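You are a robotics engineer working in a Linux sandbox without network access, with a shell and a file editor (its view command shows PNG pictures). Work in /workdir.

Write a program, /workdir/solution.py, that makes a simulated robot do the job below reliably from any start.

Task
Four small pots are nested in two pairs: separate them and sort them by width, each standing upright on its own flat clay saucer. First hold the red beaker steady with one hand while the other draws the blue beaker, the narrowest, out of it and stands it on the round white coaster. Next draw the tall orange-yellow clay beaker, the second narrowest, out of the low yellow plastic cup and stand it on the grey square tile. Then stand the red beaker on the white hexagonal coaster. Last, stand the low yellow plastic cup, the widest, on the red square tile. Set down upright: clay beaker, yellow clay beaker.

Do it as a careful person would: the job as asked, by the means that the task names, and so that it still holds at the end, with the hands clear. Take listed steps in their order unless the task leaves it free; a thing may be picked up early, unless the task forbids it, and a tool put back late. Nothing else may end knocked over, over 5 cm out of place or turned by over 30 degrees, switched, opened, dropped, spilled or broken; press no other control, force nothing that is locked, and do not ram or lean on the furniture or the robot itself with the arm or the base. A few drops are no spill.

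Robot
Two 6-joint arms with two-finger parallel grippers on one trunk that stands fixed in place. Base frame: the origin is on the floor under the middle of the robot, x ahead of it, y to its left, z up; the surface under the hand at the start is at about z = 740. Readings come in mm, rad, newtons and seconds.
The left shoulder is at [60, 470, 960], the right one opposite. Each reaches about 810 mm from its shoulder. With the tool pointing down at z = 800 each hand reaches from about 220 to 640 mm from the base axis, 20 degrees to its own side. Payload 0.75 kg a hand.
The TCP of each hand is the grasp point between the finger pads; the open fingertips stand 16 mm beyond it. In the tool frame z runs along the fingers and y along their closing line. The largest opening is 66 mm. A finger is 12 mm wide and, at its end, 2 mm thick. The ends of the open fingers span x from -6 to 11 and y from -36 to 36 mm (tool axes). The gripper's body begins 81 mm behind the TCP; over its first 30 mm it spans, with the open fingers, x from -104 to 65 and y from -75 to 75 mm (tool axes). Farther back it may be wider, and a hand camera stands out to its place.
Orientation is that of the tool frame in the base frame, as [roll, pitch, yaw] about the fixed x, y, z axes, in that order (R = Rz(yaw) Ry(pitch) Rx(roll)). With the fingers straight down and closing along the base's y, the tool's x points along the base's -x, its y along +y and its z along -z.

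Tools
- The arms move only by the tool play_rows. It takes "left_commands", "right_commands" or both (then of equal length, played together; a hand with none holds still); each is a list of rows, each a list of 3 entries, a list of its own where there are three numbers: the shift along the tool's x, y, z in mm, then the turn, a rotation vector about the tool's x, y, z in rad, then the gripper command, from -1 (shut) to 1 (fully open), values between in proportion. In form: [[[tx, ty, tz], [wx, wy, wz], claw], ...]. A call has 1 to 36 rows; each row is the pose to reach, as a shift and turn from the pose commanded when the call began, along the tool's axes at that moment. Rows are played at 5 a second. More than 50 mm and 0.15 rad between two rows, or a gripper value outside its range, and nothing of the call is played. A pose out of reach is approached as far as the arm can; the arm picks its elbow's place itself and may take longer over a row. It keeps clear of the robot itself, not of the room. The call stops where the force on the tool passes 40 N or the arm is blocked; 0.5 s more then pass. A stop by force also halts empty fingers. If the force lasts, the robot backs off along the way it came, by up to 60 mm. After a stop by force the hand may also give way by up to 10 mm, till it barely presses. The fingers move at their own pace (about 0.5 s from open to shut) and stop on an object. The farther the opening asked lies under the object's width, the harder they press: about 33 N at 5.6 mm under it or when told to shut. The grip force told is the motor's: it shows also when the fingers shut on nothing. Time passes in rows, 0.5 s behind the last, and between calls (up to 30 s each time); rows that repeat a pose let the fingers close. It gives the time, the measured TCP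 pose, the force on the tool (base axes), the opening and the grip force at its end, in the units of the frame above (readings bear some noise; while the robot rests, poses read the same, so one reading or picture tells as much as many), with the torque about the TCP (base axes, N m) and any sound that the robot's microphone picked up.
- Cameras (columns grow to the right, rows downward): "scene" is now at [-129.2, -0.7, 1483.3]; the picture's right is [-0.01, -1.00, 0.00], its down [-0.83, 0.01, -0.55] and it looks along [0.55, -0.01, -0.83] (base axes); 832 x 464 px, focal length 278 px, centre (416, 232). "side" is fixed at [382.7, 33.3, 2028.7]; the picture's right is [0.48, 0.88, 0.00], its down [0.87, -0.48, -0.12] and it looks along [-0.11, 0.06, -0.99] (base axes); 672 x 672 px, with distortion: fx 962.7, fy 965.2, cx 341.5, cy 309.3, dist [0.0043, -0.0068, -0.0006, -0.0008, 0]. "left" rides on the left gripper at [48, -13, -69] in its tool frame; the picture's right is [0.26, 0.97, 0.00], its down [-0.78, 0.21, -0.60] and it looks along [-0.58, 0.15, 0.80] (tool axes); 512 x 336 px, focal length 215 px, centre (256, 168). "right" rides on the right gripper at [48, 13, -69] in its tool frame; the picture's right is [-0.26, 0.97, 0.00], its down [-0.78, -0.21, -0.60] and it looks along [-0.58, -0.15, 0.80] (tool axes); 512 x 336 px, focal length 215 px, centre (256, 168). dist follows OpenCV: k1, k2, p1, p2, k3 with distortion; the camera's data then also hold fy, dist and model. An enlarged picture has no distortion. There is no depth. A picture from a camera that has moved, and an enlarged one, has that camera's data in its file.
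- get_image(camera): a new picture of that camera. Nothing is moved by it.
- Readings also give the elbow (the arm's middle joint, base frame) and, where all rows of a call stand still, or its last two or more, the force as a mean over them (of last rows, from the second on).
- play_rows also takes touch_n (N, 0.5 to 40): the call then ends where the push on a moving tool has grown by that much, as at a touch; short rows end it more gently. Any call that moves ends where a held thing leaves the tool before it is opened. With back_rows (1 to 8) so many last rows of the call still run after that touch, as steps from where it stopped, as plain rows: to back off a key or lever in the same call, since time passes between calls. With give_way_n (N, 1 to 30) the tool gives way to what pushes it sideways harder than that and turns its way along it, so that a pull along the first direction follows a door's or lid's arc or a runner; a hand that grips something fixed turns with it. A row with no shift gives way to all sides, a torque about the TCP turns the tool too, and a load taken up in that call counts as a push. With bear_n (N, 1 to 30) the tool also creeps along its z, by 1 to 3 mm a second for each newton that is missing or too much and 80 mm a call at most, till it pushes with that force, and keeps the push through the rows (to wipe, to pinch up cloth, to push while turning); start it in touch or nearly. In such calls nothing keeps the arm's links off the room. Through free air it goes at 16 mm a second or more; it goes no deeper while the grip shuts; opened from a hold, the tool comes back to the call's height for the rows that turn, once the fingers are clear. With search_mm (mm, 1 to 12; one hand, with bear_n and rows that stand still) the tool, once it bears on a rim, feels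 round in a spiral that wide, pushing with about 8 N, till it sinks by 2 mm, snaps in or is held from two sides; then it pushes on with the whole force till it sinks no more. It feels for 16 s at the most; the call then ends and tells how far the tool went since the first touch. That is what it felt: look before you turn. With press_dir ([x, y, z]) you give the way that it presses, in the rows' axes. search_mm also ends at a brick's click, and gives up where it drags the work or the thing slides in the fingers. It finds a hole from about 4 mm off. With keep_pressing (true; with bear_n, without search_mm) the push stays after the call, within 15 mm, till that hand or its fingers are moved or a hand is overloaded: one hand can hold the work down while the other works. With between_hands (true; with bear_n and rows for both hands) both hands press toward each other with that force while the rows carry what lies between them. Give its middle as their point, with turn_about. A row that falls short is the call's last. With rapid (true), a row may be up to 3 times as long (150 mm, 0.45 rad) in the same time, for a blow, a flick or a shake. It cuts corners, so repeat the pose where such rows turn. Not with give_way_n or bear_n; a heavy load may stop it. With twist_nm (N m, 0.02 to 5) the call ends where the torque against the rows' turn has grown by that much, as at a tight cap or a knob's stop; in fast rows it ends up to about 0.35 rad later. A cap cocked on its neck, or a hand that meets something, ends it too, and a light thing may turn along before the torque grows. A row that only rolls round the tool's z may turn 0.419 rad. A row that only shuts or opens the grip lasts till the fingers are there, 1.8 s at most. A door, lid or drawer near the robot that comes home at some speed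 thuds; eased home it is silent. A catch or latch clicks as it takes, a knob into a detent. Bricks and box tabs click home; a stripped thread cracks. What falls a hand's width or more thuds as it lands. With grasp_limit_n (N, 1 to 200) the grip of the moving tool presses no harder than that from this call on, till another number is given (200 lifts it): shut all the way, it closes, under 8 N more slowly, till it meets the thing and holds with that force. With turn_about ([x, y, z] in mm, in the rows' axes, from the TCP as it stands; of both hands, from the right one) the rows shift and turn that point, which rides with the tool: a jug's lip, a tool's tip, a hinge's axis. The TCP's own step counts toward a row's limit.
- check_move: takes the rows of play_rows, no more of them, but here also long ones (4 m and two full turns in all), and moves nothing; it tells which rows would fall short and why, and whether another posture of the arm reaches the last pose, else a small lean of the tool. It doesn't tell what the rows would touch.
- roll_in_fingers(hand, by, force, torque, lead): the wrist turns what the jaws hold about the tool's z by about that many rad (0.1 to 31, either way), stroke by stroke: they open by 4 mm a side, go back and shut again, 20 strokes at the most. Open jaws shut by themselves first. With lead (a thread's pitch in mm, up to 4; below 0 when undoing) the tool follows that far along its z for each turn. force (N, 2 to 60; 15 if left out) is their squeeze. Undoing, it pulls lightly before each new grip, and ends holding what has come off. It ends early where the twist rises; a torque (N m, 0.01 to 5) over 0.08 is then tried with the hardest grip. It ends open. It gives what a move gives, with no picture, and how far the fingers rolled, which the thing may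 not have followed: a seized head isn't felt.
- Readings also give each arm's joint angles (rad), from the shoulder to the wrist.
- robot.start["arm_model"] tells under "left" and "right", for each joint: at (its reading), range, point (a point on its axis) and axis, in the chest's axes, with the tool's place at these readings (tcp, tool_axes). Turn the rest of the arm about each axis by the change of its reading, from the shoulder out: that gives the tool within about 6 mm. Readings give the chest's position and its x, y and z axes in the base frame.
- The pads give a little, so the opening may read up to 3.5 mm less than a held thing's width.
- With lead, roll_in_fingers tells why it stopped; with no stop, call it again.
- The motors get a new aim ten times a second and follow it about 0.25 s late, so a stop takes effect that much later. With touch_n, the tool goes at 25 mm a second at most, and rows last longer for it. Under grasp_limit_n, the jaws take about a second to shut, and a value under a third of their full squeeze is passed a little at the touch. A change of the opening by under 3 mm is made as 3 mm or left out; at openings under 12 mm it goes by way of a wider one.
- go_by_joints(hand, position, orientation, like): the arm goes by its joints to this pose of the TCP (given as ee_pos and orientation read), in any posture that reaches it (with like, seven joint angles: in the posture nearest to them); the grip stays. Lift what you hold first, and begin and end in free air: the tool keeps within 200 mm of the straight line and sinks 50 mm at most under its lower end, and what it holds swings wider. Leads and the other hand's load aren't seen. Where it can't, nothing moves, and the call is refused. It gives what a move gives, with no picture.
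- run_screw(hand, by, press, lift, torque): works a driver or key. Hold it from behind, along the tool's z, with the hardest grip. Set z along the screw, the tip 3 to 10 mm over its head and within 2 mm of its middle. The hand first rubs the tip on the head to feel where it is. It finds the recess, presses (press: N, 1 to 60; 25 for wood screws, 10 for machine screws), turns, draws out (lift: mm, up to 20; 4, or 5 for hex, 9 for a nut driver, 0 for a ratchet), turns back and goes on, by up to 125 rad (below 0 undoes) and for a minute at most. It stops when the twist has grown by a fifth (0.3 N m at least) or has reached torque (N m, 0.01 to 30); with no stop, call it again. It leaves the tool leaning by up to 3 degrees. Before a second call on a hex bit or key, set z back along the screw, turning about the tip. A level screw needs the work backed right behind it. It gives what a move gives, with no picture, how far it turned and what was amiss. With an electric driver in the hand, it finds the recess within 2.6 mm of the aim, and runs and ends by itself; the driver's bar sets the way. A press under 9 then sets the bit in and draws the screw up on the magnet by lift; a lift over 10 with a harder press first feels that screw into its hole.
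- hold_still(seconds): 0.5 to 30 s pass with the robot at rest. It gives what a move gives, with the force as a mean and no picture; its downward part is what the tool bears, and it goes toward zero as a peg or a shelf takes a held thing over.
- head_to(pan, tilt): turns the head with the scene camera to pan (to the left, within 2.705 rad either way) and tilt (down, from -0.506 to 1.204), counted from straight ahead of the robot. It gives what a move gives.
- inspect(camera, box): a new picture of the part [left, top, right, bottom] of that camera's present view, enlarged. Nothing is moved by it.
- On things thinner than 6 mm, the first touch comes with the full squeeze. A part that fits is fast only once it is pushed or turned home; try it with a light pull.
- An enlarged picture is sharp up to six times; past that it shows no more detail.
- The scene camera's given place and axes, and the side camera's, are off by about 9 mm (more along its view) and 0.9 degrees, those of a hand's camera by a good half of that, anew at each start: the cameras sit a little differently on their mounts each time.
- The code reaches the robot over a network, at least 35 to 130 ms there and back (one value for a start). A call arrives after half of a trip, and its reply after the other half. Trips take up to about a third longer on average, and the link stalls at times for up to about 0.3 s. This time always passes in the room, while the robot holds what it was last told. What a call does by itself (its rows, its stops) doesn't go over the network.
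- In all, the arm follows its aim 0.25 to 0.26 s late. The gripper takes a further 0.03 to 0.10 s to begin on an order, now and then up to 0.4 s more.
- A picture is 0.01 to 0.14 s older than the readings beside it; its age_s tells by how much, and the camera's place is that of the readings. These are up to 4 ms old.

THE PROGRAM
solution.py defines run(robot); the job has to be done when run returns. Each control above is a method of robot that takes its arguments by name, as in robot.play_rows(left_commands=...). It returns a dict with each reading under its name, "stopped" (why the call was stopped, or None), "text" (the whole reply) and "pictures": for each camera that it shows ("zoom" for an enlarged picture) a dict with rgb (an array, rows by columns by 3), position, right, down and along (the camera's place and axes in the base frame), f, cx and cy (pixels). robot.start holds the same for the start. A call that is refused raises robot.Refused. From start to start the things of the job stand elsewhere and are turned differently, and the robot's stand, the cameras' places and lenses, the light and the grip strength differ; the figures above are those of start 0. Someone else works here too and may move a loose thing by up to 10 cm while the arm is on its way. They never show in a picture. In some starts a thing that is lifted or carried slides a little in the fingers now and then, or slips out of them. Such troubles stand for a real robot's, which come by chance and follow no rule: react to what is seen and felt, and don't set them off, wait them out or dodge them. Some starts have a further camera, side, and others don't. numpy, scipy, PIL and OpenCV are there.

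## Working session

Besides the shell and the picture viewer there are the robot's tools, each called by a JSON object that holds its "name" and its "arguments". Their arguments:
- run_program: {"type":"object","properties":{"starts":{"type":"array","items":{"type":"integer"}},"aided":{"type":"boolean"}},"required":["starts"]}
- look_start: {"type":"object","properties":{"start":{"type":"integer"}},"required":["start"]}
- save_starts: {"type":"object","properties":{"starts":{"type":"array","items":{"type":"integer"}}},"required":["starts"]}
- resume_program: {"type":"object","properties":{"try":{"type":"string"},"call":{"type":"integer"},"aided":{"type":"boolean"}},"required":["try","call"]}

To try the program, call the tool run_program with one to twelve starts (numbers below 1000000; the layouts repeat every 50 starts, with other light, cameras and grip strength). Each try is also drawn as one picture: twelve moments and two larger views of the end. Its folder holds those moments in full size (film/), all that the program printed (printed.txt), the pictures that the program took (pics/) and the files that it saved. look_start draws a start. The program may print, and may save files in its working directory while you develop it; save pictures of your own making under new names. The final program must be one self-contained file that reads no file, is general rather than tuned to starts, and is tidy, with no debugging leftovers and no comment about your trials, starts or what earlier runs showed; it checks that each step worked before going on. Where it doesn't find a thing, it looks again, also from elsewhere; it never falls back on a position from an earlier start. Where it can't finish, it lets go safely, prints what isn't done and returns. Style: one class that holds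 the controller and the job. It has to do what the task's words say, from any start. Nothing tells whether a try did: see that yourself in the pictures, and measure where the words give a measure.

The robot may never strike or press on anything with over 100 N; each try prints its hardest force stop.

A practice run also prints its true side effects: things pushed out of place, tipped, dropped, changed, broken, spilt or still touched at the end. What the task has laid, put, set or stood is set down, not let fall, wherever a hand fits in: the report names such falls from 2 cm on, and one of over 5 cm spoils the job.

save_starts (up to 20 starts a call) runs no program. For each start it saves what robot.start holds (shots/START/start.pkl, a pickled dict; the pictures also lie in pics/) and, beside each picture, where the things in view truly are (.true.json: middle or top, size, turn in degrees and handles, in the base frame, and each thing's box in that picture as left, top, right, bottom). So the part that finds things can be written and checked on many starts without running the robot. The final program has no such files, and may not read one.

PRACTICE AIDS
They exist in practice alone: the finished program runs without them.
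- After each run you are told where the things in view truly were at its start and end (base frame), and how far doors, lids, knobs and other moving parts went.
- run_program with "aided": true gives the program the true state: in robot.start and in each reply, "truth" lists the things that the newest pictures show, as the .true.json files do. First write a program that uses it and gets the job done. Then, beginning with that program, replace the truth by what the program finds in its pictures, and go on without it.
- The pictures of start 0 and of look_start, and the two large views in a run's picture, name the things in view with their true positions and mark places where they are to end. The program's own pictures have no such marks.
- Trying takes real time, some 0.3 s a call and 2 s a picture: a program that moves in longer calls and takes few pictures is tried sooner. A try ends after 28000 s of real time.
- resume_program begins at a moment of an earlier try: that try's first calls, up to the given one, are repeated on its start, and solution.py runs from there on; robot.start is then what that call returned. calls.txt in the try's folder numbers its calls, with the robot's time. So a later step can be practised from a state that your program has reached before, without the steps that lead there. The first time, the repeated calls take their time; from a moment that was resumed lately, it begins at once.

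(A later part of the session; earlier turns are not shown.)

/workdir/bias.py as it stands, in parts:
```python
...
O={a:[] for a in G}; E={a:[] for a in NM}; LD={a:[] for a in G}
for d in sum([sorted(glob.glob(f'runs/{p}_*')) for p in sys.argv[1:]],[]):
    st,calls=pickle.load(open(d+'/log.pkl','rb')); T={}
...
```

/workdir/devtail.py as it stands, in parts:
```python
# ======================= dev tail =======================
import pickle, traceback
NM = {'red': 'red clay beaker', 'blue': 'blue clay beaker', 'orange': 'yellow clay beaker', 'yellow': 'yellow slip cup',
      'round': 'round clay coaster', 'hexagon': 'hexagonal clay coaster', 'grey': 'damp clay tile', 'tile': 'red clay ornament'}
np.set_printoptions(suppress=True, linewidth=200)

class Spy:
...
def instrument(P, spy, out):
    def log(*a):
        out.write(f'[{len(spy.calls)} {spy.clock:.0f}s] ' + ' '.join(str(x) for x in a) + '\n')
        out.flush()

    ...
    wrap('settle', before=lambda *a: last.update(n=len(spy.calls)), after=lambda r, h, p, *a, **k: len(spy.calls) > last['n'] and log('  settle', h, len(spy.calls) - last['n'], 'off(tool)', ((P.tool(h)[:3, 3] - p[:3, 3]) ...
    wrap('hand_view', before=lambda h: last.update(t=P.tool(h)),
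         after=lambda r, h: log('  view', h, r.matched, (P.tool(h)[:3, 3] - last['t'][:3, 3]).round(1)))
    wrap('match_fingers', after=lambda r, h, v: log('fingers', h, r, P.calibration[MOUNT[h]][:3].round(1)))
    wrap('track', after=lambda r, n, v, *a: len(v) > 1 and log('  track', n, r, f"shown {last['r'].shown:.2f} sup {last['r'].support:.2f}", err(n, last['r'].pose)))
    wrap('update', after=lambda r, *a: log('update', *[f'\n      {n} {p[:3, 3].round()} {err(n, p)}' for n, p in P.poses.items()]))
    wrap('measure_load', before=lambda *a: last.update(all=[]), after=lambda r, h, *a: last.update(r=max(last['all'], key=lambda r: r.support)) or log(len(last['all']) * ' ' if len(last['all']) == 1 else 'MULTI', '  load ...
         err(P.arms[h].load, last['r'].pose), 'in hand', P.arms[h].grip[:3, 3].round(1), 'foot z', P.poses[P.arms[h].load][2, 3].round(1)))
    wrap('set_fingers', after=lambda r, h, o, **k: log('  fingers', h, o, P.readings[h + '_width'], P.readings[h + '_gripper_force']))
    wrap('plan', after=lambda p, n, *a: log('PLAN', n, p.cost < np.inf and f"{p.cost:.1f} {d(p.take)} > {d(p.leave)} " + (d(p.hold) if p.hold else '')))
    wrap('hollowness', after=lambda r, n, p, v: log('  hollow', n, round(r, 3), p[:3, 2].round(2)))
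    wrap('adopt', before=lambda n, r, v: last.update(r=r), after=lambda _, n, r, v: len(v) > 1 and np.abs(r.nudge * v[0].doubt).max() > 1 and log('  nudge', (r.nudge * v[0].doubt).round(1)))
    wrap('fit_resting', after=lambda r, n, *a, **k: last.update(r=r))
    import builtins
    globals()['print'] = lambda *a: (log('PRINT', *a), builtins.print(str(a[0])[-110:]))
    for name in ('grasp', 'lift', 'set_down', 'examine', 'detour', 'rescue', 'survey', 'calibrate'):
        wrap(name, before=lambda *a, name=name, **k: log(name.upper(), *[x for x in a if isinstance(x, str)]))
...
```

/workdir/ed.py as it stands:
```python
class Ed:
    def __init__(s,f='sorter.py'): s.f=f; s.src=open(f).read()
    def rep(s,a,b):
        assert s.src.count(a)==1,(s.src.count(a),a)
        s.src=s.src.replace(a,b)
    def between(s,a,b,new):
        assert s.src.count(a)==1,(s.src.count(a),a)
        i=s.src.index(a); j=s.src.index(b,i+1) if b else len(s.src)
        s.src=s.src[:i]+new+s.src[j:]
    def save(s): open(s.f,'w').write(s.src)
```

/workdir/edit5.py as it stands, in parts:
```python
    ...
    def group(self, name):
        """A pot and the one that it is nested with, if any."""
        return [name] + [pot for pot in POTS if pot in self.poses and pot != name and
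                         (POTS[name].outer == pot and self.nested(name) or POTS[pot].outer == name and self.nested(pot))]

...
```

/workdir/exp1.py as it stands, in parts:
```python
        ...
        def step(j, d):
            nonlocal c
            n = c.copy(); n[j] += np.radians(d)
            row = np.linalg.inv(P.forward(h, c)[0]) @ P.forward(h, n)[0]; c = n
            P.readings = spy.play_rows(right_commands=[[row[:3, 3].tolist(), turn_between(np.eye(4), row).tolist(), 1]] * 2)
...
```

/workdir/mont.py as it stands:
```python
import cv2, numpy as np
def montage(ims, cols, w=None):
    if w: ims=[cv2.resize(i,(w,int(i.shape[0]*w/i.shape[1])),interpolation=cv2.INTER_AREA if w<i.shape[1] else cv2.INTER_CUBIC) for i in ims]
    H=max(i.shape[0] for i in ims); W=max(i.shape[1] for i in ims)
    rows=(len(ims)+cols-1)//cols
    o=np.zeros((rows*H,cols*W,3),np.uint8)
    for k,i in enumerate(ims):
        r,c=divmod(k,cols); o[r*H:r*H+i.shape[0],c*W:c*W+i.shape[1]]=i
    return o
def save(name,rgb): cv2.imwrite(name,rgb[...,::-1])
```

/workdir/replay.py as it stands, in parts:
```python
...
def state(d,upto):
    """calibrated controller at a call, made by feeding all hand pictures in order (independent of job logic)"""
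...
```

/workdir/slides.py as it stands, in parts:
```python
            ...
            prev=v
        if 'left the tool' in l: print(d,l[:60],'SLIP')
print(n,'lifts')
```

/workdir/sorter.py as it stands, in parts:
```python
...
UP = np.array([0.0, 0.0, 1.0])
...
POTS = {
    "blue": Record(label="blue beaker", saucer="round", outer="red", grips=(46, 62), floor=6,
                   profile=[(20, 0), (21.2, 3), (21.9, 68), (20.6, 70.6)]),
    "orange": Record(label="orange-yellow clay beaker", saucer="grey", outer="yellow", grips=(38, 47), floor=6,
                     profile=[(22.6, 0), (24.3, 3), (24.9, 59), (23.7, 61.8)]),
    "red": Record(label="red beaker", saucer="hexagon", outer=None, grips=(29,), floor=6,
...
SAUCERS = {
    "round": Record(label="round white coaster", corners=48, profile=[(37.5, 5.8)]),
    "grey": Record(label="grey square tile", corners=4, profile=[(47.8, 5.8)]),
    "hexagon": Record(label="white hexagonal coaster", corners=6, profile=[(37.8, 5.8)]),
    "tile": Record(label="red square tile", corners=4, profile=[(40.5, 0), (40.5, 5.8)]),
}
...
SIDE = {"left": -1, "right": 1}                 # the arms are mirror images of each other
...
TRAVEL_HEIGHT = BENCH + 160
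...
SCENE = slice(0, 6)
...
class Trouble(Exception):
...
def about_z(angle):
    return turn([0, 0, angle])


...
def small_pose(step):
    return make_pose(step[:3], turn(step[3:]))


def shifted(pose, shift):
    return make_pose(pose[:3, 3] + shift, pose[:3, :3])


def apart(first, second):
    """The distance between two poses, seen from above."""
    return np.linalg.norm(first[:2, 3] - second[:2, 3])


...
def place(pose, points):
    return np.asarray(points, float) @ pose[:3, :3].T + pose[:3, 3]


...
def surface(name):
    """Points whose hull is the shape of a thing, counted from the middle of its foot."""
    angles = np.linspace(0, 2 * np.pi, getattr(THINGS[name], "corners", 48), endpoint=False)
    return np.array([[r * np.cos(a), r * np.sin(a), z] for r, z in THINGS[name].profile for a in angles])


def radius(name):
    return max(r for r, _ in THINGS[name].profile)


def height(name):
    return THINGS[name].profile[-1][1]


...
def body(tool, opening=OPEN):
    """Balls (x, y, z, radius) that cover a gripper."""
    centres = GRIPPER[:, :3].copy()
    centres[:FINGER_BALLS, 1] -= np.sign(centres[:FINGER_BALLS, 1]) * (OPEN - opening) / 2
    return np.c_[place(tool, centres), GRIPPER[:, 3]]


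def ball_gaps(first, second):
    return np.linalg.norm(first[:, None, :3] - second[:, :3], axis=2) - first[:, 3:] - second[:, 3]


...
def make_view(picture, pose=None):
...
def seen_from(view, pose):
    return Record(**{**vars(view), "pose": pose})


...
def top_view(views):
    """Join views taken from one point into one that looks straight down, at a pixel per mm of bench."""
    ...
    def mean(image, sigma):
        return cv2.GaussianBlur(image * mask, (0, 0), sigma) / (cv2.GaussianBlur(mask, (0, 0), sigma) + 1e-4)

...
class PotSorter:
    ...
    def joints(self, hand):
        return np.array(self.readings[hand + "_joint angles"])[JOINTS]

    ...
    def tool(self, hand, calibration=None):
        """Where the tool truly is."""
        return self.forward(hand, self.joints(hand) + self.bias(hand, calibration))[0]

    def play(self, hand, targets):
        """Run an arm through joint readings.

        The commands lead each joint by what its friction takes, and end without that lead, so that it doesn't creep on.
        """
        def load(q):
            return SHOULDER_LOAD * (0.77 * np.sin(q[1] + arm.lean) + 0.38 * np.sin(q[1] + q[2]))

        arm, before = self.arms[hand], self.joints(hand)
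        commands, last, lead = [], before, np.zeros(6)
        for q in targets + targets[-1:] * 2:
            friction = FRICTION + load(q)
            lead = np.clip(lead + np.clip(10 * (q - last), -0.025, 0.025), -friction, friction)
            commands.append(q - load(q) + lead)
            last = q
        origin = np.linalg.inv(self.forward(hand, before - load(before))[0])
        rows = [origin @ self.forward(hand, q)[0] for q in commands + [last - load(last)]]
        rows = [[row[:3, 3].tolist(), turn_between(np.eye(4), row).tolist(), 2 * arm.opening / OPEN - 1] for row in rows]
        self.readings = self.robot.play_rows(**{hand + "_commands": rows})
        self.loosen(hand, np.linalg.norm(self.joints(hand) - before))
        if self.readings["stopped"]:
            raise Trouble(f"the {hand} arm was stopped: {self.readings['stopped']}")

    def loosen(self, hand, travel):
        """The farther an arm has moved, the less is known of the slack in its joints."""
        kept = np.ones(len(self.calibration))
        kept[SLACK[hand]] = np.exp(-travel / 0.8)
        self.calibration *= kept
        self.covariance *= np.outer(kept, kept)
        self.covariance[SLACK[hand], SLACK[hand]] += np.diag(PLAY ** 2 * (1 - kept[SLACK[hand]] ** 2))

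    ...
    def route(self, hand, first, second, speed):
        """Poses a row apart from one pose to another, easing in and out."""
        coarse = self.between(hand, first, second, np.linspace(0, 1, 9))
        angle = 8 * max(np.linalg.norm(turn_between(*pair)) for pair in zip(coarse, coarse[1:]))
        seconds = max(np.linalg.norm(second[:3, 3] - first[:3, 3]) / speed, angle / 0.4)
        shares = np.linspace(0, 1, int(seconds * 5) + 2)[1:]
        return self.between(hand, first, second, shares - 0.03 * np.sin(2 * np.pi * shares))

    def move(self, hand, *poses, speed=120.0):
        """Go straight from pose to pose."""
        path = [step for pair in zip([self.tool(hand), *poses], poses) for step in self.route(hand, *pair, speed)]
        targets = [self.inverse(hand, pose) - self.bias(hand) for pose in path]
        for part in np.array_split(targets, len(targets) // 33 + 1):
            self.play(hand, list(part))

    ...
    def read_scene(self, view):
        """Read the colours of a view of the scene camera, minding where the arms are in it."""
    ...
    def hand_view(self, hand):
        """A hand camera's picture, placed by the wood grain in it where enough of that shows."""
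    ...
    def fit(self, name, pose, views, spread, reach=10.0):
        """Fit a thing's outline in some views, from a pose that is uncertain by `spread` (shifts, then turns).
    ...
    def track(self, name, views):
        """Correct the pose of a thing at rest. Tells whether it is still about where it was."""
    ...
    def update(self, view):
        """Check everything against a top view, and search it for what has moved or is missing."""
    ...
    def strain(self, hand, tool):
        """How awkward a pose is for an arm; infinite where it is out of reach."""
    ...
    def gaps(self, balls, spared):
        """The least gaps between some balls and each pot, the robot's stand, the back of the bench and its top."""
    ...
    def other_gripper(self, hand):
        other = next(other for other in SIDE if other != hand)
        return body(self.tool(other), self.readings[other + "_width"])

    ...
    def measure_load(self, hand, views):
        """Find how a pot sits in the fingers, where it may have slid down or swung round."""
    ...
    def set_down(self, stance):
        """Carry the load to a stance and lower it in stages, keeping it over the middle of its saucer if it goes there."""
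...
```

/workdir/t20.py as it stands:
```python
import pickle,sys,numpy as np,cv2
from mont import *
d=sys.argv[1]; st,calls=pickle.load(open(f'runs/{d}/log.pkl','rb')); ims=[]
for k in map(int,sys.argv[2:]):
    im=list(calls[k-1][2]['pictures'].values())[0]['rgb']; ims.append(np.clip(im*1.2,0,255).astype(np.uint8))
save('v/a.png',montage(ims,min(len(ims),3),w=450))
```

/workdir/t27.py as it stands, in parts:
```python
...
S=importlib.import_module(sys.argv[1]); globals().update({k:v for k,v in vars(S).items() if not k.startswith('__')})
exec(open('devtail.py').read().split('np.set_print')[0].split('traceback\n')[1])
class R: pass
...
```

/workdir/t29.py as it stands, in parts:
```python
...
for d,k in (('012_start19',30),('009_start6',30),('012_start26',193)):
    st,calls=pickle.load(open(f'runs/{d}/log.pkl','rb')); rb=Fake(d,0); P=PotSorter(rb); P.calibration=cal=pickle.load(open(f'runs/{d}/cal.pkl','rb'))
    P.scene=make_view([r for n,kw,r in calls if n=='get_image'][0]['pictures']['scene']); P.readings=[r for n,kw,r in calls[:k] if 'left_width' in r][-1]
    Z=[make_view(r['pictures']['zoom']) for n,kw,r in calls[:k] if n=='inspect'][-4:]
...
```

```bash
cd /workdir; cat > slips.py <<'E'
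import sys,glob,pickle,numpy as np
exec(open('devtail.py').read().split('np.set_print')[0].split('traceback\n')[1])
for d in sum([sorted(glob.glob(f'runs/{p}_*')) for p in sys.argv[1:]],[]):
    st,calls=pickle.load(open(d+'/log.pkl','rb')); T={}; last=None
    for k,(n,kw,r) in enumerate(calls):
        if isinstance(r,str): continue
        if r.get('stopped') and 'left the tool' in r['stopped']:
            h='left' if 'left_commands' in kw else 'right'; rows=kw[h+'_commands']
            held=max((a for a in ('blue','orange','red','yellow')),key=lambda a:-np.linalg.norm(np.subtract(T[NM[a]]['centre'],last[h+'_ee_pos'])))
            print(d,k+1,held,'rows',len(rows),'tcp',last[h+'_ee_pos'],'->',r[h+'_ee_pos'],'w',last[h+'_width'],last[h+'_gripper_force'],'->',r[h+'_width'],'dt',round(r['clock']-last['clock'],1), r['text'][-160:].replace('\n',' ') if 'sound' in r['text'] else '')
            print('   before',T[NM[held]]['centre'],end=' ')
            for n2,kw2,r2 in calls[k:k+7]:
                for t in r2.get('truth') or []:
                    if t['name']==NM[held]: print('|',round(r2.get('clock',0)-r['clock'],1),t['centre'],t.get('tilt'),end=' ')
            print()
        for t in r.get('truth') or []: T[t['name']]=t
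        if 'left_width' in r: last=r
E
python3 slips.py 008 012 013 | cut -c1-420; awk -F'[][ ]' '$2>=106 && $2<=122' runs/013_start36/log.txt | cut -c1-150; awk -F'[][ ]' '$2>=73 && $2<=92' runs/013_start37/log.txt | cut -c1-150
```

```text
runs/008_start2 74 blue rows 15 tcp [361.1, 88.7, 868.4] -> [430.4, 209.2, 879.0] w 42.9 33.1 -> 0.0 dt 3.1 
   before [370.0, 92.0, 837.0] | 0.0 [362.0, 176.0, 761.0] 88 
runs/012_start22 135 orange rows 21 tcp [272.9, -11.8, 842.7] -> [315.1, -74.1, 837.1] w 48.6 21.4 -> 0.0 dt 3.7 
   before [271.0, -11.0, 815.0] | 0.0 [300.0, -64.0, 771.0] 0 | 2.0 [300.0, -64.0, 771.0] 0 | 7.5 [300.0, -64.0, 771.0] 0 | -209.7 [300.0, -64.0, 771.0] 0 | -209.7 [300.0, -64.0, 771.0] 0 | -209.7 [300.0, -64.0, 771.0] 0 | -209.7 [300.0, -64.0, 771.0] 0 
runs/013_start29 79 blue rows 12 tcp [277.8, 144.0, 821.7] -> [271.9, 146.9, 882.9] w 43.3 29.2 -> 0.0 dt 3.6 
   before [271.0, 141.0, 781.0] | 0.0 [271.0, 141.0, 781.0] 0 | 2.0 [271.0, 141.0, 781.0] 0 | 6.7 [270.0, 141.0, 781.0] 0 | 8.5 [270.0, 141.0, 781.0] 0 | 10.5 [270.0, 141.0, 781.0] 0 | 17.8 [270.0, 141.0, 781.0] 0 | -133.1 [270.0, 141.0, 781.0] 0 
runs/013_start33 81 blue rows 12 tcp [312.2, 144.8, 810.7] -> [315.0, 146.9, 863.2] w 43.1 26.8 -> 0.0 dt 3.2 
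   before [321.0, 139.0, 782.0] | 0.0 [320.0, 139.0, 781.0] 0 | 2.0 [320.0, 139.0, 781.0] 0 | 7.0 [320.0, 139.0, 781.0] 0 | 9.2 [320.0, 139.0, 781.0] 0 | 11.2 [320.0, 139.0, 781.0] 0 | 18.2 [320.0, 139.0, 781.0] 0 | -130.9 [320.0, 139.0, 781.0] 0 
runs/013_start33 146 blue rows 12 tcp [312.2, 147.3, 810.5] -> [314.6, 148.6, 867.0] w 42.9 27.3 -> 0.0 dt 3.2 
   before [321.0, 140.0, 782.0] | 0.0 [319.0, 141.0, 781.0] 0 | 2.0 [319.0, 141.0, 781.0] 0 | 7.0 [319.0, 141.0, 781.0] 0 | 8.7 [319.0, 140.0, 781.0] 0 | 10.7 [319.0, 140.0, 781.0] 0 | 17.7 [319.0, 140.0, 781.0] 0 | -225.3 [319.0, 140.0, 781.0] 0 
runs/013_start36 116 orange rows 12 tcp [319.5, -116.0, 848.0] -> [309.1, -199.8, 843.2] w 49.3 24.0 -> 0.0 dt 3.3 
   before [318.0, -113.0, 821.0] | 0.0 [153.0, -115.0, 70.0] 89 | 2.0 [152.0, -113.0, 70.0] 90 | 7.9 [152.0, -113.0, 70.0] 90 | -188.9 [152.0, -113.0, 70.0] 90 | -188.9 [152.0, -113.0, 70.0] 90 | -188.9 [152.0, -113.0, 70.0] 90 | -188.9 [152.0, -113.0, 70.0] 90 
[107 180s]   settle right 2 off(tool) [-0.5 -0.2 -2.6]
[108 180s]   view right True [-0.1 -0.6 -1.2]
[109 180s]   track yellow True shown 1.06 sup 0.81 err [3.5 3.2 0.3] tilt 0.0/0
[109 180s]   track orange True shown 0.81 sup 0.76 err [ 4.3  3.2 -0.1] tilt 0.0/0
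[110 182s]   fingers right 0 49.3 24.2
[110 182s] LIFT right orange
[111 182s]   view right False [0. 0. 0.]
[112 182s]     load orange shown 0.61 sup 0.92 err [ 4.3  4.1 -0.5] tilt 1.4/0 in hand [18.9  0.4 55.2] foot z 743.6
[113 186s]   move right [ 324. -106.  852.] off [-1.1 -4.3 -5.5] 0.9 F [-5.0, -2.8, -4.5]
[114 186s]   view right True [-0.3 -0.5 -0.9]
[115 186s]     load orange shown 1.46 sup 0.91 err [ 4.8  2.7 -2.9] tilt 3.0/1 in hand [18.4  0.6 56. ] foot z 787.2
[115 186s] SET_DOWN
[116 189s] PRINT the right arm was stopped: stopped in row 7 (right hand): the held thing left the tool; the commanded pose is now the measured one
[117 191s]   fingers right 66.0 65.7 0.1
[118 197s]   move right [ 333. -429.  997.] off [-2.4 -0.  -4.8] 1.1 F [1.9, 1.0, -3.3]
[118 197s] SURVEY
[122 197s] update 
[73 127s]   fingers left 0 43.2 29.3
[73 127s] LIFT left blue
[74 127s]   view left False [0. 0. 0.]
[75 127s]     load blue shown 0.14 sup 1.00 err [-1.4  2.9 -0.1] tilt 0.5/0 in hand [43.   0.4 53.1] foot z 746.6
[76 131s]   move left [268. 145. 884.] off [-1.1  0.2 -2.9] 0.7 F [0.7, -1.5, -3.8]
[77 131s]   view left True [ 2.7  0.8 -0.6]
[78 131s]     load blue shown 0.89 sup 0.96 err [-0.8  2.5 -1.1] tilt 1.9/1 in hand [44.6 -2.2 55.1] foot z 809.6
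[78 131s] SET_DOWN
[80 141s]   move left [415. 236. 846.] off [ 3.  -0.3  1.3] 0.3 F [1.2, -0.5, -1.9]
[81 141s]   view left True [-0.7  3.4 -1.7]
[82 141s]     load blue shown 0.48 sup 1.00 err [-1.8  1.4 -1.1] tilt 2.2/2 in hand [43.2 -1.4 56.4] foot z 774.6
[82 141s]   track round True shown 0.54 sup 0.94 err [-4.1 -0.2  0.5] tilt 0.0/0
[83 144s]   move left [413. 237. 827.] off [ 1.6 -0.2  1.3] 0.7 F [4.1, -4.1, -1.9]
[87 150s]   settle left 4 off(tool) [-0.6 -0.1 -0.8]
[88 150s]   view left True [-0.2  1.4 -0.9]
[89 150s]     load blue shown 0.45 sup 1.00 err [-1.4  0.4 -1.4] tilt 0.6/0 in hand [43.  -1.6 56.2] foot z 756.3
[89 150s]   track round True shown 0.48 sup 1.00 err [-3.4  0.1  0.5] tilt 0.0/0
[90 152s]   move left [414. 237. 822.] off [-2.   1.5 -0.3] 0.3 F [-3.5, 4.3, -2.4]
[92 155s]   settle left 2 off(tool) [-0.2 -0.3 -1.1]
```

```bash
cd /workdir; for r in "33 72 82" "33 138 147" "29 72 80"; do set -- $r; awk -F'[][ ]' -v a=$2 -v b=$3 '$2>=a && $2<=b' runs/013_start$1/log.txt | grep -E 'track blue|load|fingers|PLAN|move' | cut -c1-150; echo; done; grep -h 'PLAN blue' runs/013_start33/log.txt runs/013_start29/log.txt; grep -h -A2 'LIFT left blue\|LIFT right blue' runs/01[23]*/log.txt | grep load | cut -c1-120 | head -30; python3 - <<'E'
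import pickle
st,calls=pickle.load(open('runs/013_start33/log.pkl','rb')); print(calls[80][2]['text'][:1500])
E
```

```text
[72 120s]   track blue True shown 0.36 sup 0.97 err [-0.5 -0.3  0.3] tilt 0.0/0
[74 124s]   move left [318. 142. 815.] off [-0.5  1.6 -1.8] 0.6 F [-4.7, 3.3, 0.9]
[77 125s]   track blue True shown 0.22 sup 1.00 err [-0.5 -0.2  0.3] tilt 0.0/0
[78 128s]   fingers left 0 43.1 26.8
[80 128s]     load blue shown 0.19 sup 1.00 err [-1.  -0.  -0.8] tilt 0.4/0 in hand [52.2  0.1 46.6] foot z 745.9
[82 133s]   fingers left 66.0 65.9 0.1

[138 214s]   track blue True shown 0.21 sup 1.00 err [-0.1  0.5  0.3] tilt 0.0/0
[143 222s]   fingers left 0 42.9 27.3
[145 222s]     load blue shown 0.09 sup 1.00 err [-0.2  0.5 -0.5] tilt 0.2/0 in hand [49.9  0.5 47.9] foot z 746.2
[147 227s]   fingers left 66.0 65.7 0.0

[72 122s]   track blue True shown 0.32 sup 1.00 err [-0.2  2.5  0.3] tilt 0.0/0
[76 130s]   fingers left 0 43.3 29.2
[78 130s]     load blue shown 0.17 sup 1.00 err [ 1.1  2.2 -0.8] tilt 0.1/0 in hand [45.2 -0.1 55.2] foot z 744.9
[80 135s]   fingers left 66.0 66.0 0.1

[30 59s] PLAN blue 14.7 left h-70 t50 c2.8 > left h-50 t50 c3.9 right h110 t58 c3.2
[90 149s] PLAN blue 14.7 left h-70 t50 c2.8 > left h-50 t50 c3.9 right h110 t58 c3.2
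[159 254s] PLAN blue 14.5 left h-70 t50 c2.8 > left h-50 t50 c3.9 right h110 t58 c3.2
[30 61s] PLAN blue 16.9 left h-70 t40 c5.6 > left h-50 t40 c3.2 right h110 t58 c3.3
[88 151s] PLAN blue 16.2 left h-80 t40 c3.1 > left h-50 t40 c3.2 right h100 t58 c5.0
[77 124s]     load blue shown 0.07 sup 1.00 err [2.6 3.  0.6] tilt 0.3/0 in hand [42.2  0.9 53.6] foot z 747.3
[72 122s]     load blue shown 0.10 sup 1.00 err [-0.2  0.2 -0.1] tilt 0.1/0 in hand [51.4 -0.5 47.4] foot z 746.6
[80 134s]     load blue shown 0.16 sup 1.00 err [-4.7 -0.3 -0.5] tilt 0.1/0 in hand [44.5 -0.3 53.9] foot z 746.2
[76 124s]     load blue shown 0.18 sup 1.00 err [ 0.9 10.5  0.1] tilt 0.1/0 in hand [42.   0.  53.7] foot z 746.8
[75 124s]     load blue shown 0.11 sup 1.00 err [3.9 2.1 0.5] tilt 0.3/0 in hand [51.   0.4 45.4] foot z 746.2
[70 116s]     load blue shown 0.11 sup 1.00 err [-0.3  2.7 -0.3] tilt 0.4/0 in hand [43.  -0.3 54.9] foot z 746.4
[82 135s]     load blue shown 0.15 sup 1.00 err [-3.2 -0.7  0.1] tilt 0.2/0 in hand [43.   0.1 54.5] foot z 745.8
[81 131s]     load blue shown 0.12 sup 1.00 err [0.4 2.8 0.2] tilt 0.3/1 in hand [50.8  0.3 45.3] foot z 746.9
[67 114s]     load blue shown 0.11 sup 1.00 err [ 1.3 -0.4  0.1] tilt 0.3/0 in hand [50.9 -0.2 46.9] foot z 746.8
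[72 124s]     load blue shown 0.15 sup 1.00 err [ 2.2  2.5 -0.2] tilt 0.4/1 in hand [50.9  0.1 46.2] foot z 746.5
[73 120s]     load blue shown 0.16 sup 1.00 err [-3.9  3.1  0.7] tilt 1.2/0 in hand [52.8  0.1 47.8] foot z 746.4
[82 131s]     load blue shown 0.12 sup 1.00 err [ 1.4 -2.7 -0.3] tilt 0.5/1 in hand [51.7  0.7 45.3] foot z 746.4
[75 126s]     load blue shown 0.10 sup 1.00 err [ 4.8  5.4 -1.2] tilt 0.2/0 in hand [51.   0.4 47.3] foot z 745.5
[78 130s]     load blue shown 0.17 sup 1.00 err [ 1.1  2.2 -0.8] tilt 0.1/0 in hand [45.2 -0.1 55.2] foot z 744.9
[132 212s]     load blue shown 0.17 sup 1.00 err [-0.7  0.7 -0.6] tilt 0.1/0 in hand [41.9 -0.2 55.6] foot z 746.1
[80 133s]     load blue shown 0.22 sup 1.00 err [ 0.8  2.7 -1.1] tilt 0.2/0 in hand [44.2  0.6 54.7] foot z 745.6
[130 200s]     load blue shown 1.00 sup 0.96 err [ 1.8 -0.3 -1.4] tilt 2.0/0 in hand [18.1  1.1 50.3] foot z 739.3
[74 121s]     load blue shown 0.15 sup 1.00 err [ 2.   3.4 -0.8] tilt 0.3/1 in hand [51.   0.4 46.9] foot z 745.9
[67 108s]     load blue shown 0.15 sup 1.00 err [-0.3  1.9 -0.6] tilt 0.2/0 in hand [42.9  0.5 55.6] foot z 745.1
[80 128s]     load blue shown 0.19 sup 1.00 err [-1.  -0.  -0.8] tilt 0.4/0 in hand [52.2  0.1 46.6] foot z 745.9
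[145 222s]     load blue shown 0.09 sup 1.00 err [-0.2  0.5 -0.5] tilt 0.2/0 in hand [49.9  0.5 47.9] foot z 746.2
[209 319s]     load blue shown 0.11 sup 1.00 err [-0.7  0.4  0.8] tilt 0.2/0 in hand [51.5  0.6 46.6] foot z 746.5
[71 115s]     load blue shown 0.12 sup 1.00 err [-1.5  0.  -0.7] tilt 0.4/1 in hand [42.1  0.2 52.2] foot z 746.0
[73 119s]     load blue shown 0.14 sup 1.00 err [-5.4  4.1 -0.2] tilt 0.2/0 in hand [51.6  0.6 46.4] foot z 746.5
[68 116s]     load blue shown 0.14 sup 1.00 err [3.8 1.  0.3] tilt 0.4/1 in hand [51.7  0.1 45.5] foot z 747.0
[75 127s]     load blue shown 0.14 sup 1.00 err [-1.4  2.9 -0.1] tilt 0.5/0 in hand [43.   0.4 53.1] foot z 746.6
[67 110s]     load blue shown 0.14 sup 1.00 err [ 2.3  1.7 -0.5] tilt 0.2/0 in hand [43.2 -0.6 53.5] foot z 746.2
[75 124s]     load blue shown 0.14 sup 1.00 err [-3.   3.3 -1.1] tilt 0.4/0 in hand [51.4  0.1 47.4] foot z 745.6
clock: 130.9
left_ee_pos: [315.0, 146.9, 863.2]
left_orientation: [3.048, 0.832, 1.803]
left_ft_force: [0.9, -2.8, 1.7]
left_ft_torque: [0.44, -0.08, 0.15]
left_width: 0.0
left_gripper_force: 19.6
left_joint angles: [0.738, 0.162, 0.0, 2.389, 2.054, 0.391, -2.505]
left_elbow: [140.0, 398.1, 1245.9]
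right_ee_pos: [321.8, 136.1, 779.0]
right_orientation: [3.087, 1.009, -1.286]
right_ft_force: [-5.3, -6.9, 1.4]
right_ft_torque: [0.16, 0.04, 0.02]
right_width: 54.5
right_gripper_force: 26.9
right_joint angles: [0.949, 1.1, 0.0, 1.025, 1.292, 0.812, -1.799]
right_elbow: [231.2, -230.1, 1043.1]
left joints allow a turn about the tool's z of: [0.524, -5.585]
chest position: [0.0, -0.1, 960.0]
chest axes: [[1.0, 0.0, 0.0], [0.0, 1.0, 0.0], [0.0, 0.0, 1.0]]
head pan, tilt: [0.079, 0.949]
stopped in row 8 (left hand): the held thing left the tool; the commanded pose is now the measured one
```

```bash
cd /workdir; python3 t20.py 013_start33 79 80 81 144 145 146 2>&1 | tail -1
```

```text
IndexError: list index out of range
```

```bash
cd /workdir; python3 - <<'E'
import re
for s,n in ((29,'red'),(33,'orange'),(37,'blue'),(39,'red'),(39,'yellow')):
    L=open(f'runs/013_start{s}/log.txt').read().split('\n')
    i=max(k for k,l in enumerate(L) if f'load {n}' in l)
    j=i
    while 'SURVEY' not in L[j]: j+=1
    print(s,n); print('\n'.join(l[:135] for l in L[i-3:min(j,i+7)] if 'view' not in l and 'nudge' not in l))
E
```

```text
29 red
[237 360s]   move left [377. 156. 788.] off [ 0.6 -0.9  0.8] 0.3 F [4.8, -3.4, -1.3]
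[239 362s]   settle left 2 off(tool) [ 0.9  0.3 -0.2]
[241 362s]     load red shown 1.35 sup 0.95 err [ 1.1 -1.4 -5.4] tilt 0.1/3 in hand [16.  -0.8 33.4] foot z 750.1
[241 362s]   track hexagon True shown 1.10 sup 0.61 err [-1.9  0.3  0.5] tilt 0.0/0
[242 365s]   move left [377. 157. 782.] off [-1.   0.7 -0.8] 0.5 F [-4.9, 2.9, -1.5]
[243 367s]   fingers left 66.0 66.0 0.1
[244 369s]   move left [377. 158. 826.] off [-0.9  0.3 -1.9] 0.6 F [-4.1, 2.0, -3.9]
[245 371s]   move left [376. 158. 869.] off [ 0.3 -0.4  1.5] 0.2 F [6.3, -2.7, -1.9]
33 orange
[268 400s]   move right [ 447. -259.  809.] off [-0.4 -0.7 -0.2] 0.4 F [-5.3, 0.0, -1.5]
[270 400s]     load orange shown 1.19 sup 0.80 err [-0.7  3.   0.4] tilt 1.2/2 in hand [27.3  1.3 51.2] foot z 750.5
[270 400s]   track grey True shown 0.84 sup 0.99 err [0.1 3.3 0.5] tilt 0.0/0
[271 402s]   move right [ 446. -260.  803.] off [3.6 2.6 5.2] 1.1 F [1.8, -1.2, 5.7]
[272 404s]   fingers right 66.0 65.7 0.1
[273 406s]   move right [ 450. -257.  854.] off [-0.8 -1.7 -9.3] 1.3 F [8.4, 2.8, -2.0]
[274 411s]   move right [ 333. -429.  997.] off [ 0.6  1.3 -3.5] 0.7 F [2.6, 0.2, -2.3]
37 blue
[90 152s]   move left [414. 237. 822.] off [-2.   1.5 -0.3] 0.3 F [-3.5, 4.3, -2.4]
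[92 155s]   settle left 2 off(tool) [-0.2 -0.3 -1.1]
[94 155s]     load blue shown 0.47 sup 1.00 err [ 1.3  0.8 -4.8] tilt 1.0/0 in hand [42.4 -1.1 57.2] foot z 748.9
[94 155s]   track round True shown 0.46 sup 0.95 err [-2.8 -0.1  0.5] tilt 0.0/0
[95 157s]   move left [414. 237. 816.] off [ 0.7 -0.7  0.1] 0.4 F [1.0, 1.6, 0.1]
[96 159s]   fingers left 66.0 65.9 0.0
[97 161s]   move left [415. 236. 861.] off [-1.5 -0.  -3.1] 0.3 F [-3.4, 2.5, -4.2]
[98 165s]   move left [333. 429. 997.] off [ 1.7 -0.3  0.1] 1.1 F [0.2, 1.1, -4.8]
[99 167s]   fingers right 66.0 65.9 0.1
39 red
[194 291s]   track hexagon True shown 0.70 sup 1.00 err [-4.9  3.2  0.5] tilt 0.0/0
[195 293s]   move left [498.  20. 788.] off [ 1.1  0.  -0.8] 0.4 F [2.8, -1.7, -1.6]
[197 293s]     load red shown 0.91 sup 0.80 err [-0.9  2.3 -1.8] tilt 1.0/1 in hand [17.9  1.  32.4] foot z 749.7
[197 293s]   track hexagon True shown 0.71 sup 0.97 err [-5.1  3.1  0.5] tilt 0.0/0
[198 295s]   move left [498.  20. 782.] off [-0.5 -1.   1.7] 0.3 F [-0.3, 0.9, -2.5]
[199 297s]   fingers left 66.0 65.5 0.0
[200 299s]   move left [497.  20. 828.] off [-0.8 -0.3 -1.7] 0.3 F [11.7, -14.9, -1.1]
[201 301s]   move left [496.  19. 871.] off [0.6 0.4 0.6] 0.3 F [-6.4, 8.2, -3.9]
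[202 306s]   move left [333. 429. 997.] off [-0.5 -0.3 -2.9] 0.7 F [3.4, -0.6, -2.6]
39 yellow
[242 353s]   move right [ 488. -131.  780.] off [-0.1 -1.1  0.5] 0.1 F [-6.3, -6.3, -2.1]
[243 354s]   settle right 1 off(tool) [-0.8  0.4 -1. ]
[245 354s]     load yellow shown 0.99 sup 0.79 err [-2.3  3.2  0.2] tilt 0.3/3 in hand [10.6  0.3 27.2] foot z 751.9
[245 354s]   track tile True shown 0.64 sup 1.00 err [-2.2  2.1  0.5] tilt 0.0/0
[246 357s]   move right [ 488. -131.  774.] off [2.4 1.  4.5] 0.5 F [-2.6, -3.6, 0.9]
[247 359s]   fingers right 66.0 65.9 0.1
[248 361s]   move right [ 491. -129.  824.] off [-2.1 -2.  -3.2] 0.6 F [-7.3, -5.5, -1.7]
[249 363s]   move right [ 488. -131.  866.] off [-0.4  1.5 -1.9] 0.2 F [-0.8, -1.8, -2.2]
[250 368s]   move right [ 333. -429.  997.] off [-1.2  0.3 -1.5] 0.2 F [2.0, 0.9, -0.5]
```

```bash
cd /workdir; cat > edit16.py <<'E'
from ed import Ed
e=Ed()
e.rep("results.append(self.fit(arm.load, pose, views, [5, 5, 5, 0.08, 0.08, 0.08]))","results.append(self.fit(arm.load, pose, views, LOAD_SPREAD))")
e.rep("STRAIGHT = 0.999 ","LOAD_SPREAD = [5, 5, 5, 0.08, 0.08, 0.08]       # how far a pot may shift and turn in the fingers between two looks\nSTRAIGHT = 0.999 ")
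e.save()
E
python3 edit16.py; cat > t30.py <<'E'
"""log-driven replay of tracking / in-hand measuring with variants of LOAD_SPREAD"""
from replay import *
import glob,re,copy
from multiprocessing import Pool
exec(open('devtail.py').read().split('np.set_print')[0].split('traceback\n')[1])
VAR=eval(sys.argv[1])
def one(d):
    ev={}
    for l in open(d+'/log.txt'):
        m=re.match(r'\[(\d+) \d+s\] +(.*)',l)
        if m: ev.setdefault(int(m.group(1)),[]).append(m.group(2).split())
    k0=min(k for k in ev if ['SURVEY'] in ev[k])+4
    P0=state(d[5:],k0); rb=P0.robot; rb.upto=10**6; out=[]
    for var in VAR:
        sorter.LOAD_SPREAD=var; P=copy.copy(P0); P.calibration=P0.calibration.copy(); P.covariance=P0.covariance.copy(); P.poses=dict(P0.poses); P.arms=copy.deepcopy(P0.arms)
        T={}; Z=[]; V=[]; res=[]; last=None
        for k,(n,kw,r) in enumerate(rb.calls):
            if isinstance(r,str): continue
            for t in r.get('truth') or []: T[t['name']]=t
            if k<k0: continue
            if 'left_ee_pos' in r:
                b={h:P.joints(h) for h in SIDE}; P.readings=r
                for h in SIDE: P.loosen(h,np.linalg.norm(P.joints(h)-b[h]))
            elif n=='inspect':
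                z=make_view(r['pictures']['zoom']); z=seen_from(z,z.pose@small_pose(P.calibration[SCENE]))
                if z.f<1500:
                    Z.append(z)
                    if len(Z)%4==0: P.update(P.read_scene(top_view(Z[-4:])))
                else: V.append(P.read_scene(z))
            elif n=='get_image':
                h=kw['camera']; rb.k=k; V.append(P.hand_view(h))
                if P.arms[h].load: P.poses[P.arms[h].load]=P.tool(h)@P.arms[h].grip
            err=lambda n: place(P.poses[n],[0,0,height(n)/2 if n in POTS else 3.5])-T[NM[n]]['centre']
            for w in ev.get(k+1,[]):
                try:
                    if w[0]=='track' and w[1] in P.poses:
                        P.track(w[1],V[-2:])
                        if w[1] in SAUCERS and P.arms[h].load: last=(P.arms[h].load,err(P.arms[h].load)-err(w[1]))
                    elif w[0]=='LIFT': a=P.arms[w[1]]; a.load=w[2]; a.grip=np.linalg.inv(P.tool(w[1]))@P.poses[w[2]]; last=None
                    elif 'load' in w[:2]: P.measure_load(h,V[-2:])
                    elif w[0]=='fingers' and w[2]=='66.0':
                        if P.arms[w[1]].load and last and np.abs(last[1]).max()<15: res.append(last)
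                        P.arms[w[1]].load=None
                except (Trouble,KeyError): pass
        out.append(res)
    return out
if __name__=='__main__':
    R=Pool(2).map(one,sum([sorted(glob.glob(f'runs/{p}*')) for p in sys.argv[2:]],[]))
    for i,var in enumerate(VAR):
        print(var)
        for n in POTS:
            e=np.array([x[1] for r in R for x in r[i] if x[0]==n]); print('  ',n,len(e),e.mean(0),e.std(0),'max xy',np.linalg.norm(e[:,:2],axis=1).max().round(1),'z',e[:,2].min().round(1),e[:,2].max().round(1))
E
export OMP_NUM_THREADS=1; time timeout 570 python3 t30.py "[[5,5,5,.08,.08,.08],[1,1,5,.05,.05,.05],[1,1,2,.04,.04,.04]]" 013
```

```text
[5, 5, 5, 0.08, 0.08, 0.08]
   blue 12 [ 1.46  0.19 -1.8 ] [1.18 0.81 1.49] max xy 4.3 z -5.2 -0.1
   orange 11 [ 0.99 -0.77 -2.11] [0.66 0.67 0.71] max xy 2.7 z -2.8 -0.2
   red 11 [ 2.59 -0.64 -2.44] [0.71 0.49 1.12] max xy 4.3 z -5.9 -1.5
   yellow 11 [-0.14  0.56 -1.15] [0.84 0.58 0.96] max xy 2.0 z -2.5 0.5
[1, 1, 5, 0.05, 0.05, 0.05]
   blue 12 [ 1.1   0.06 -1.34] [0.89 0.85 1.2 ] max xy 3.1 z -4.3 0.1
   orange 11 [ 1.01 -0.6  -2.33] [0.65 0.61 1.4 ] max xy 2.4 z -6.5 -0.6
   red 11 [ 1.96 -0.73 -2.19] [0.79 0.53 0.98] max xy 4.2 z -4.8 -0.3
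   yellow 11 [-0.15  0.46 -1.17] [0.9  0.61 1.14] max xy 2.1 z -3.3 0.3
[1, 1, 2, 0.04, 0.04, 0.04]
   blue 12 [ 1.33  0.11 -1.75] [0.99 0.83 1.44] max xy 3.0 z -4.6 -0.3
   orange 11 [ 0.93 -0.6  -2.13] [0.55 0.62 0.76] max xy 2.5 z -3.7 -0.3
   red 11 [ 2.03 -0.72 -2.25] [0.76 0.51 0.83] max xy 4.2 z -4.6 -1.1
   yellow 11 [-0.18  0.5  -1.21] [0.78 0.52 1.05] max xy 1.9 z -3.3 0.2
real	8m56.830s
user	17m22.313s
sys	0m10.117s
```

```bash
cd /workdir; cat > edit17.py <<'E'
from ed import Ed
e=Ed()
e.rep("results.append(self.fit(arm.load, pose, views, LOAD_SPREAD))","results.append(self.fit(arm.load, pose, views, [4, 4, 5, 0.08, 0.08, 0.08]))")
e.rep("LOAD_SPREAD = [5, 5, 5, 0.08, 0.08, 0.08]       # how far a pot may shift and turn in the fingers between two looks\n","")
e.between("    def carry(self, hand, tool):","    def set_down(",'''    def is_clear(self, hand, tool):
        """Whether a hand and its load, even if that slides a little, have room at a tool pose."""
        arm = self.arms[hand]
        shell = place(tool @ arm.grip, np.vstack([surface(arm.load)[::4] - drop * UP for drop in (0, 12)]))
        balls = np.r_[body(tool), np.c_[shell, np.zeros(len(shell))]]
        return min(self.gaps(balls, []).min(), ball_gaps(balls, self.other_gripper(hand)).min()) > 11

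    def way_out(self, hand, tool):
        """The first corner, if any, on the load's way to a tool pose.

        A pot that fell on the rim of the one it was drawn from would tip and roll, so it leaves that away from the edge.
        """
        name, start = self.arms[hand].load, self.tool(hand)
        outer = POTS[name].outer
        if outer not in self.poses or apart(self.poses[name], self.poses[outer]) > 15:
            return []
        ahead, aside = tool[:2, 3] - start[:2, 3]
        bearing, distance = np.arctan2(aside, ahead), radius(name) + radius(outer) + 12
        angles = sorted(np.radians(np.arange(-60, 61, 10)), key=lambda a: 3 * max(abs(a), 0.35) + abs(a - bearing))
        corners = [shifted(start, distance * about_z(angle)[:, 0]) for angle in angles]
        return [corner for corner in corners if self.strain(hand, corner) < 6 and self.is_clear(hand, corner)][:1]

    def carry(self, hand, tool):
        """Bring the load to a tool pose, no higher than is needed to clear the other pots and the other hand."""
        def lowest(step):
            poses = [shifted(step, UP * (level - step[2, 3])) for level in np.arange(low, TRAVEL_HEIGHT + 20, 4)]
            return next((pose for pose in poses if self.is_clear(hand, pose)), poses[-1])[2, 3]

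        start = self.tool(hand)
        corners, low = [start, *self.way_out(hand, tool), tool], min(start[2, 3], tool[2, 3])
        steps = [start] + [step for pair in zip(corners, corners[1:]) for step in self.route(hand, *pair, 80)]
        needs = np.array([max(lowest(step), step[2, 3] * (step is start)) for step in steps])
        index = np.arange(len(steps))
        levels = (needs - 10 * np.maximum(np.abs(index[:, None] - index) - 1, 0)).max(1)
        self.move(hand, *[shifted(step, UP * (level - step[2, 3])) for step, level in zip(steps, levels)], tool)

''')
e.save()
E
python3 edit17.py; cat t10.py
```

```text
import time,sys; from sorter import *; from tl import *
NM={'red':'red clay beaker','blue':'blue clay beaker','orange':'yellow clay beaker','yellow':'yellow slip cup','round':'round clay coaster','hexagon':'hexagonal clay coaster','grey':'damp clay tile','tile':'red clay ornament'}
np.set_printoptions(suppress=True,linewidth=200)
def d(P,st):
    z=st.tool[:3,2]; q=P.inverse(st.hand,st.tool)
    return f"{st.hand[0]} h{np.degrees(np.arctan2(z[1],z[0])):.0f} t{np.degrees(np.arccos(-z[2])):.0f} c{st.cost:.1f} q{np.degrees(q[3]):.0f}/{np.degrees(q[4]):.0f}"
for s in range(int(sys.argv[1]),int(sys.argv[2])):
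    T=truth(s); P=PotSorter(Record(start=start(s))); P.scene=make_view(P.readings['pictures']['scene'])
    P.poses={n:make_pose([*T[NM[n]]['centre'][:2],T[NM[n]]['foot_top_z'][0]]) for n in THINGS}
    out=[]; t0=time.time()
    for n in POTS:
        p=P.plan(n,P.goal(n))
        if p.cost==np.inf: out.append(n+' NONE')
        else:
            out.append(f"{p.cost:.1f} "+d(P,p.take)+' > '+d(P,p.leave)+((' H '+d(P,p.hold)+f' x{clash(p.take.balls,body(p.hold.tool,55)):.1f}') if p.hold else ''))
        if n=='blue': xy=P.poses[n][:2,3].round()
        P.poses[n]=P.goal(n)
    print(s,xy,' | '.join(out),round(time.time()-t0,1))
```

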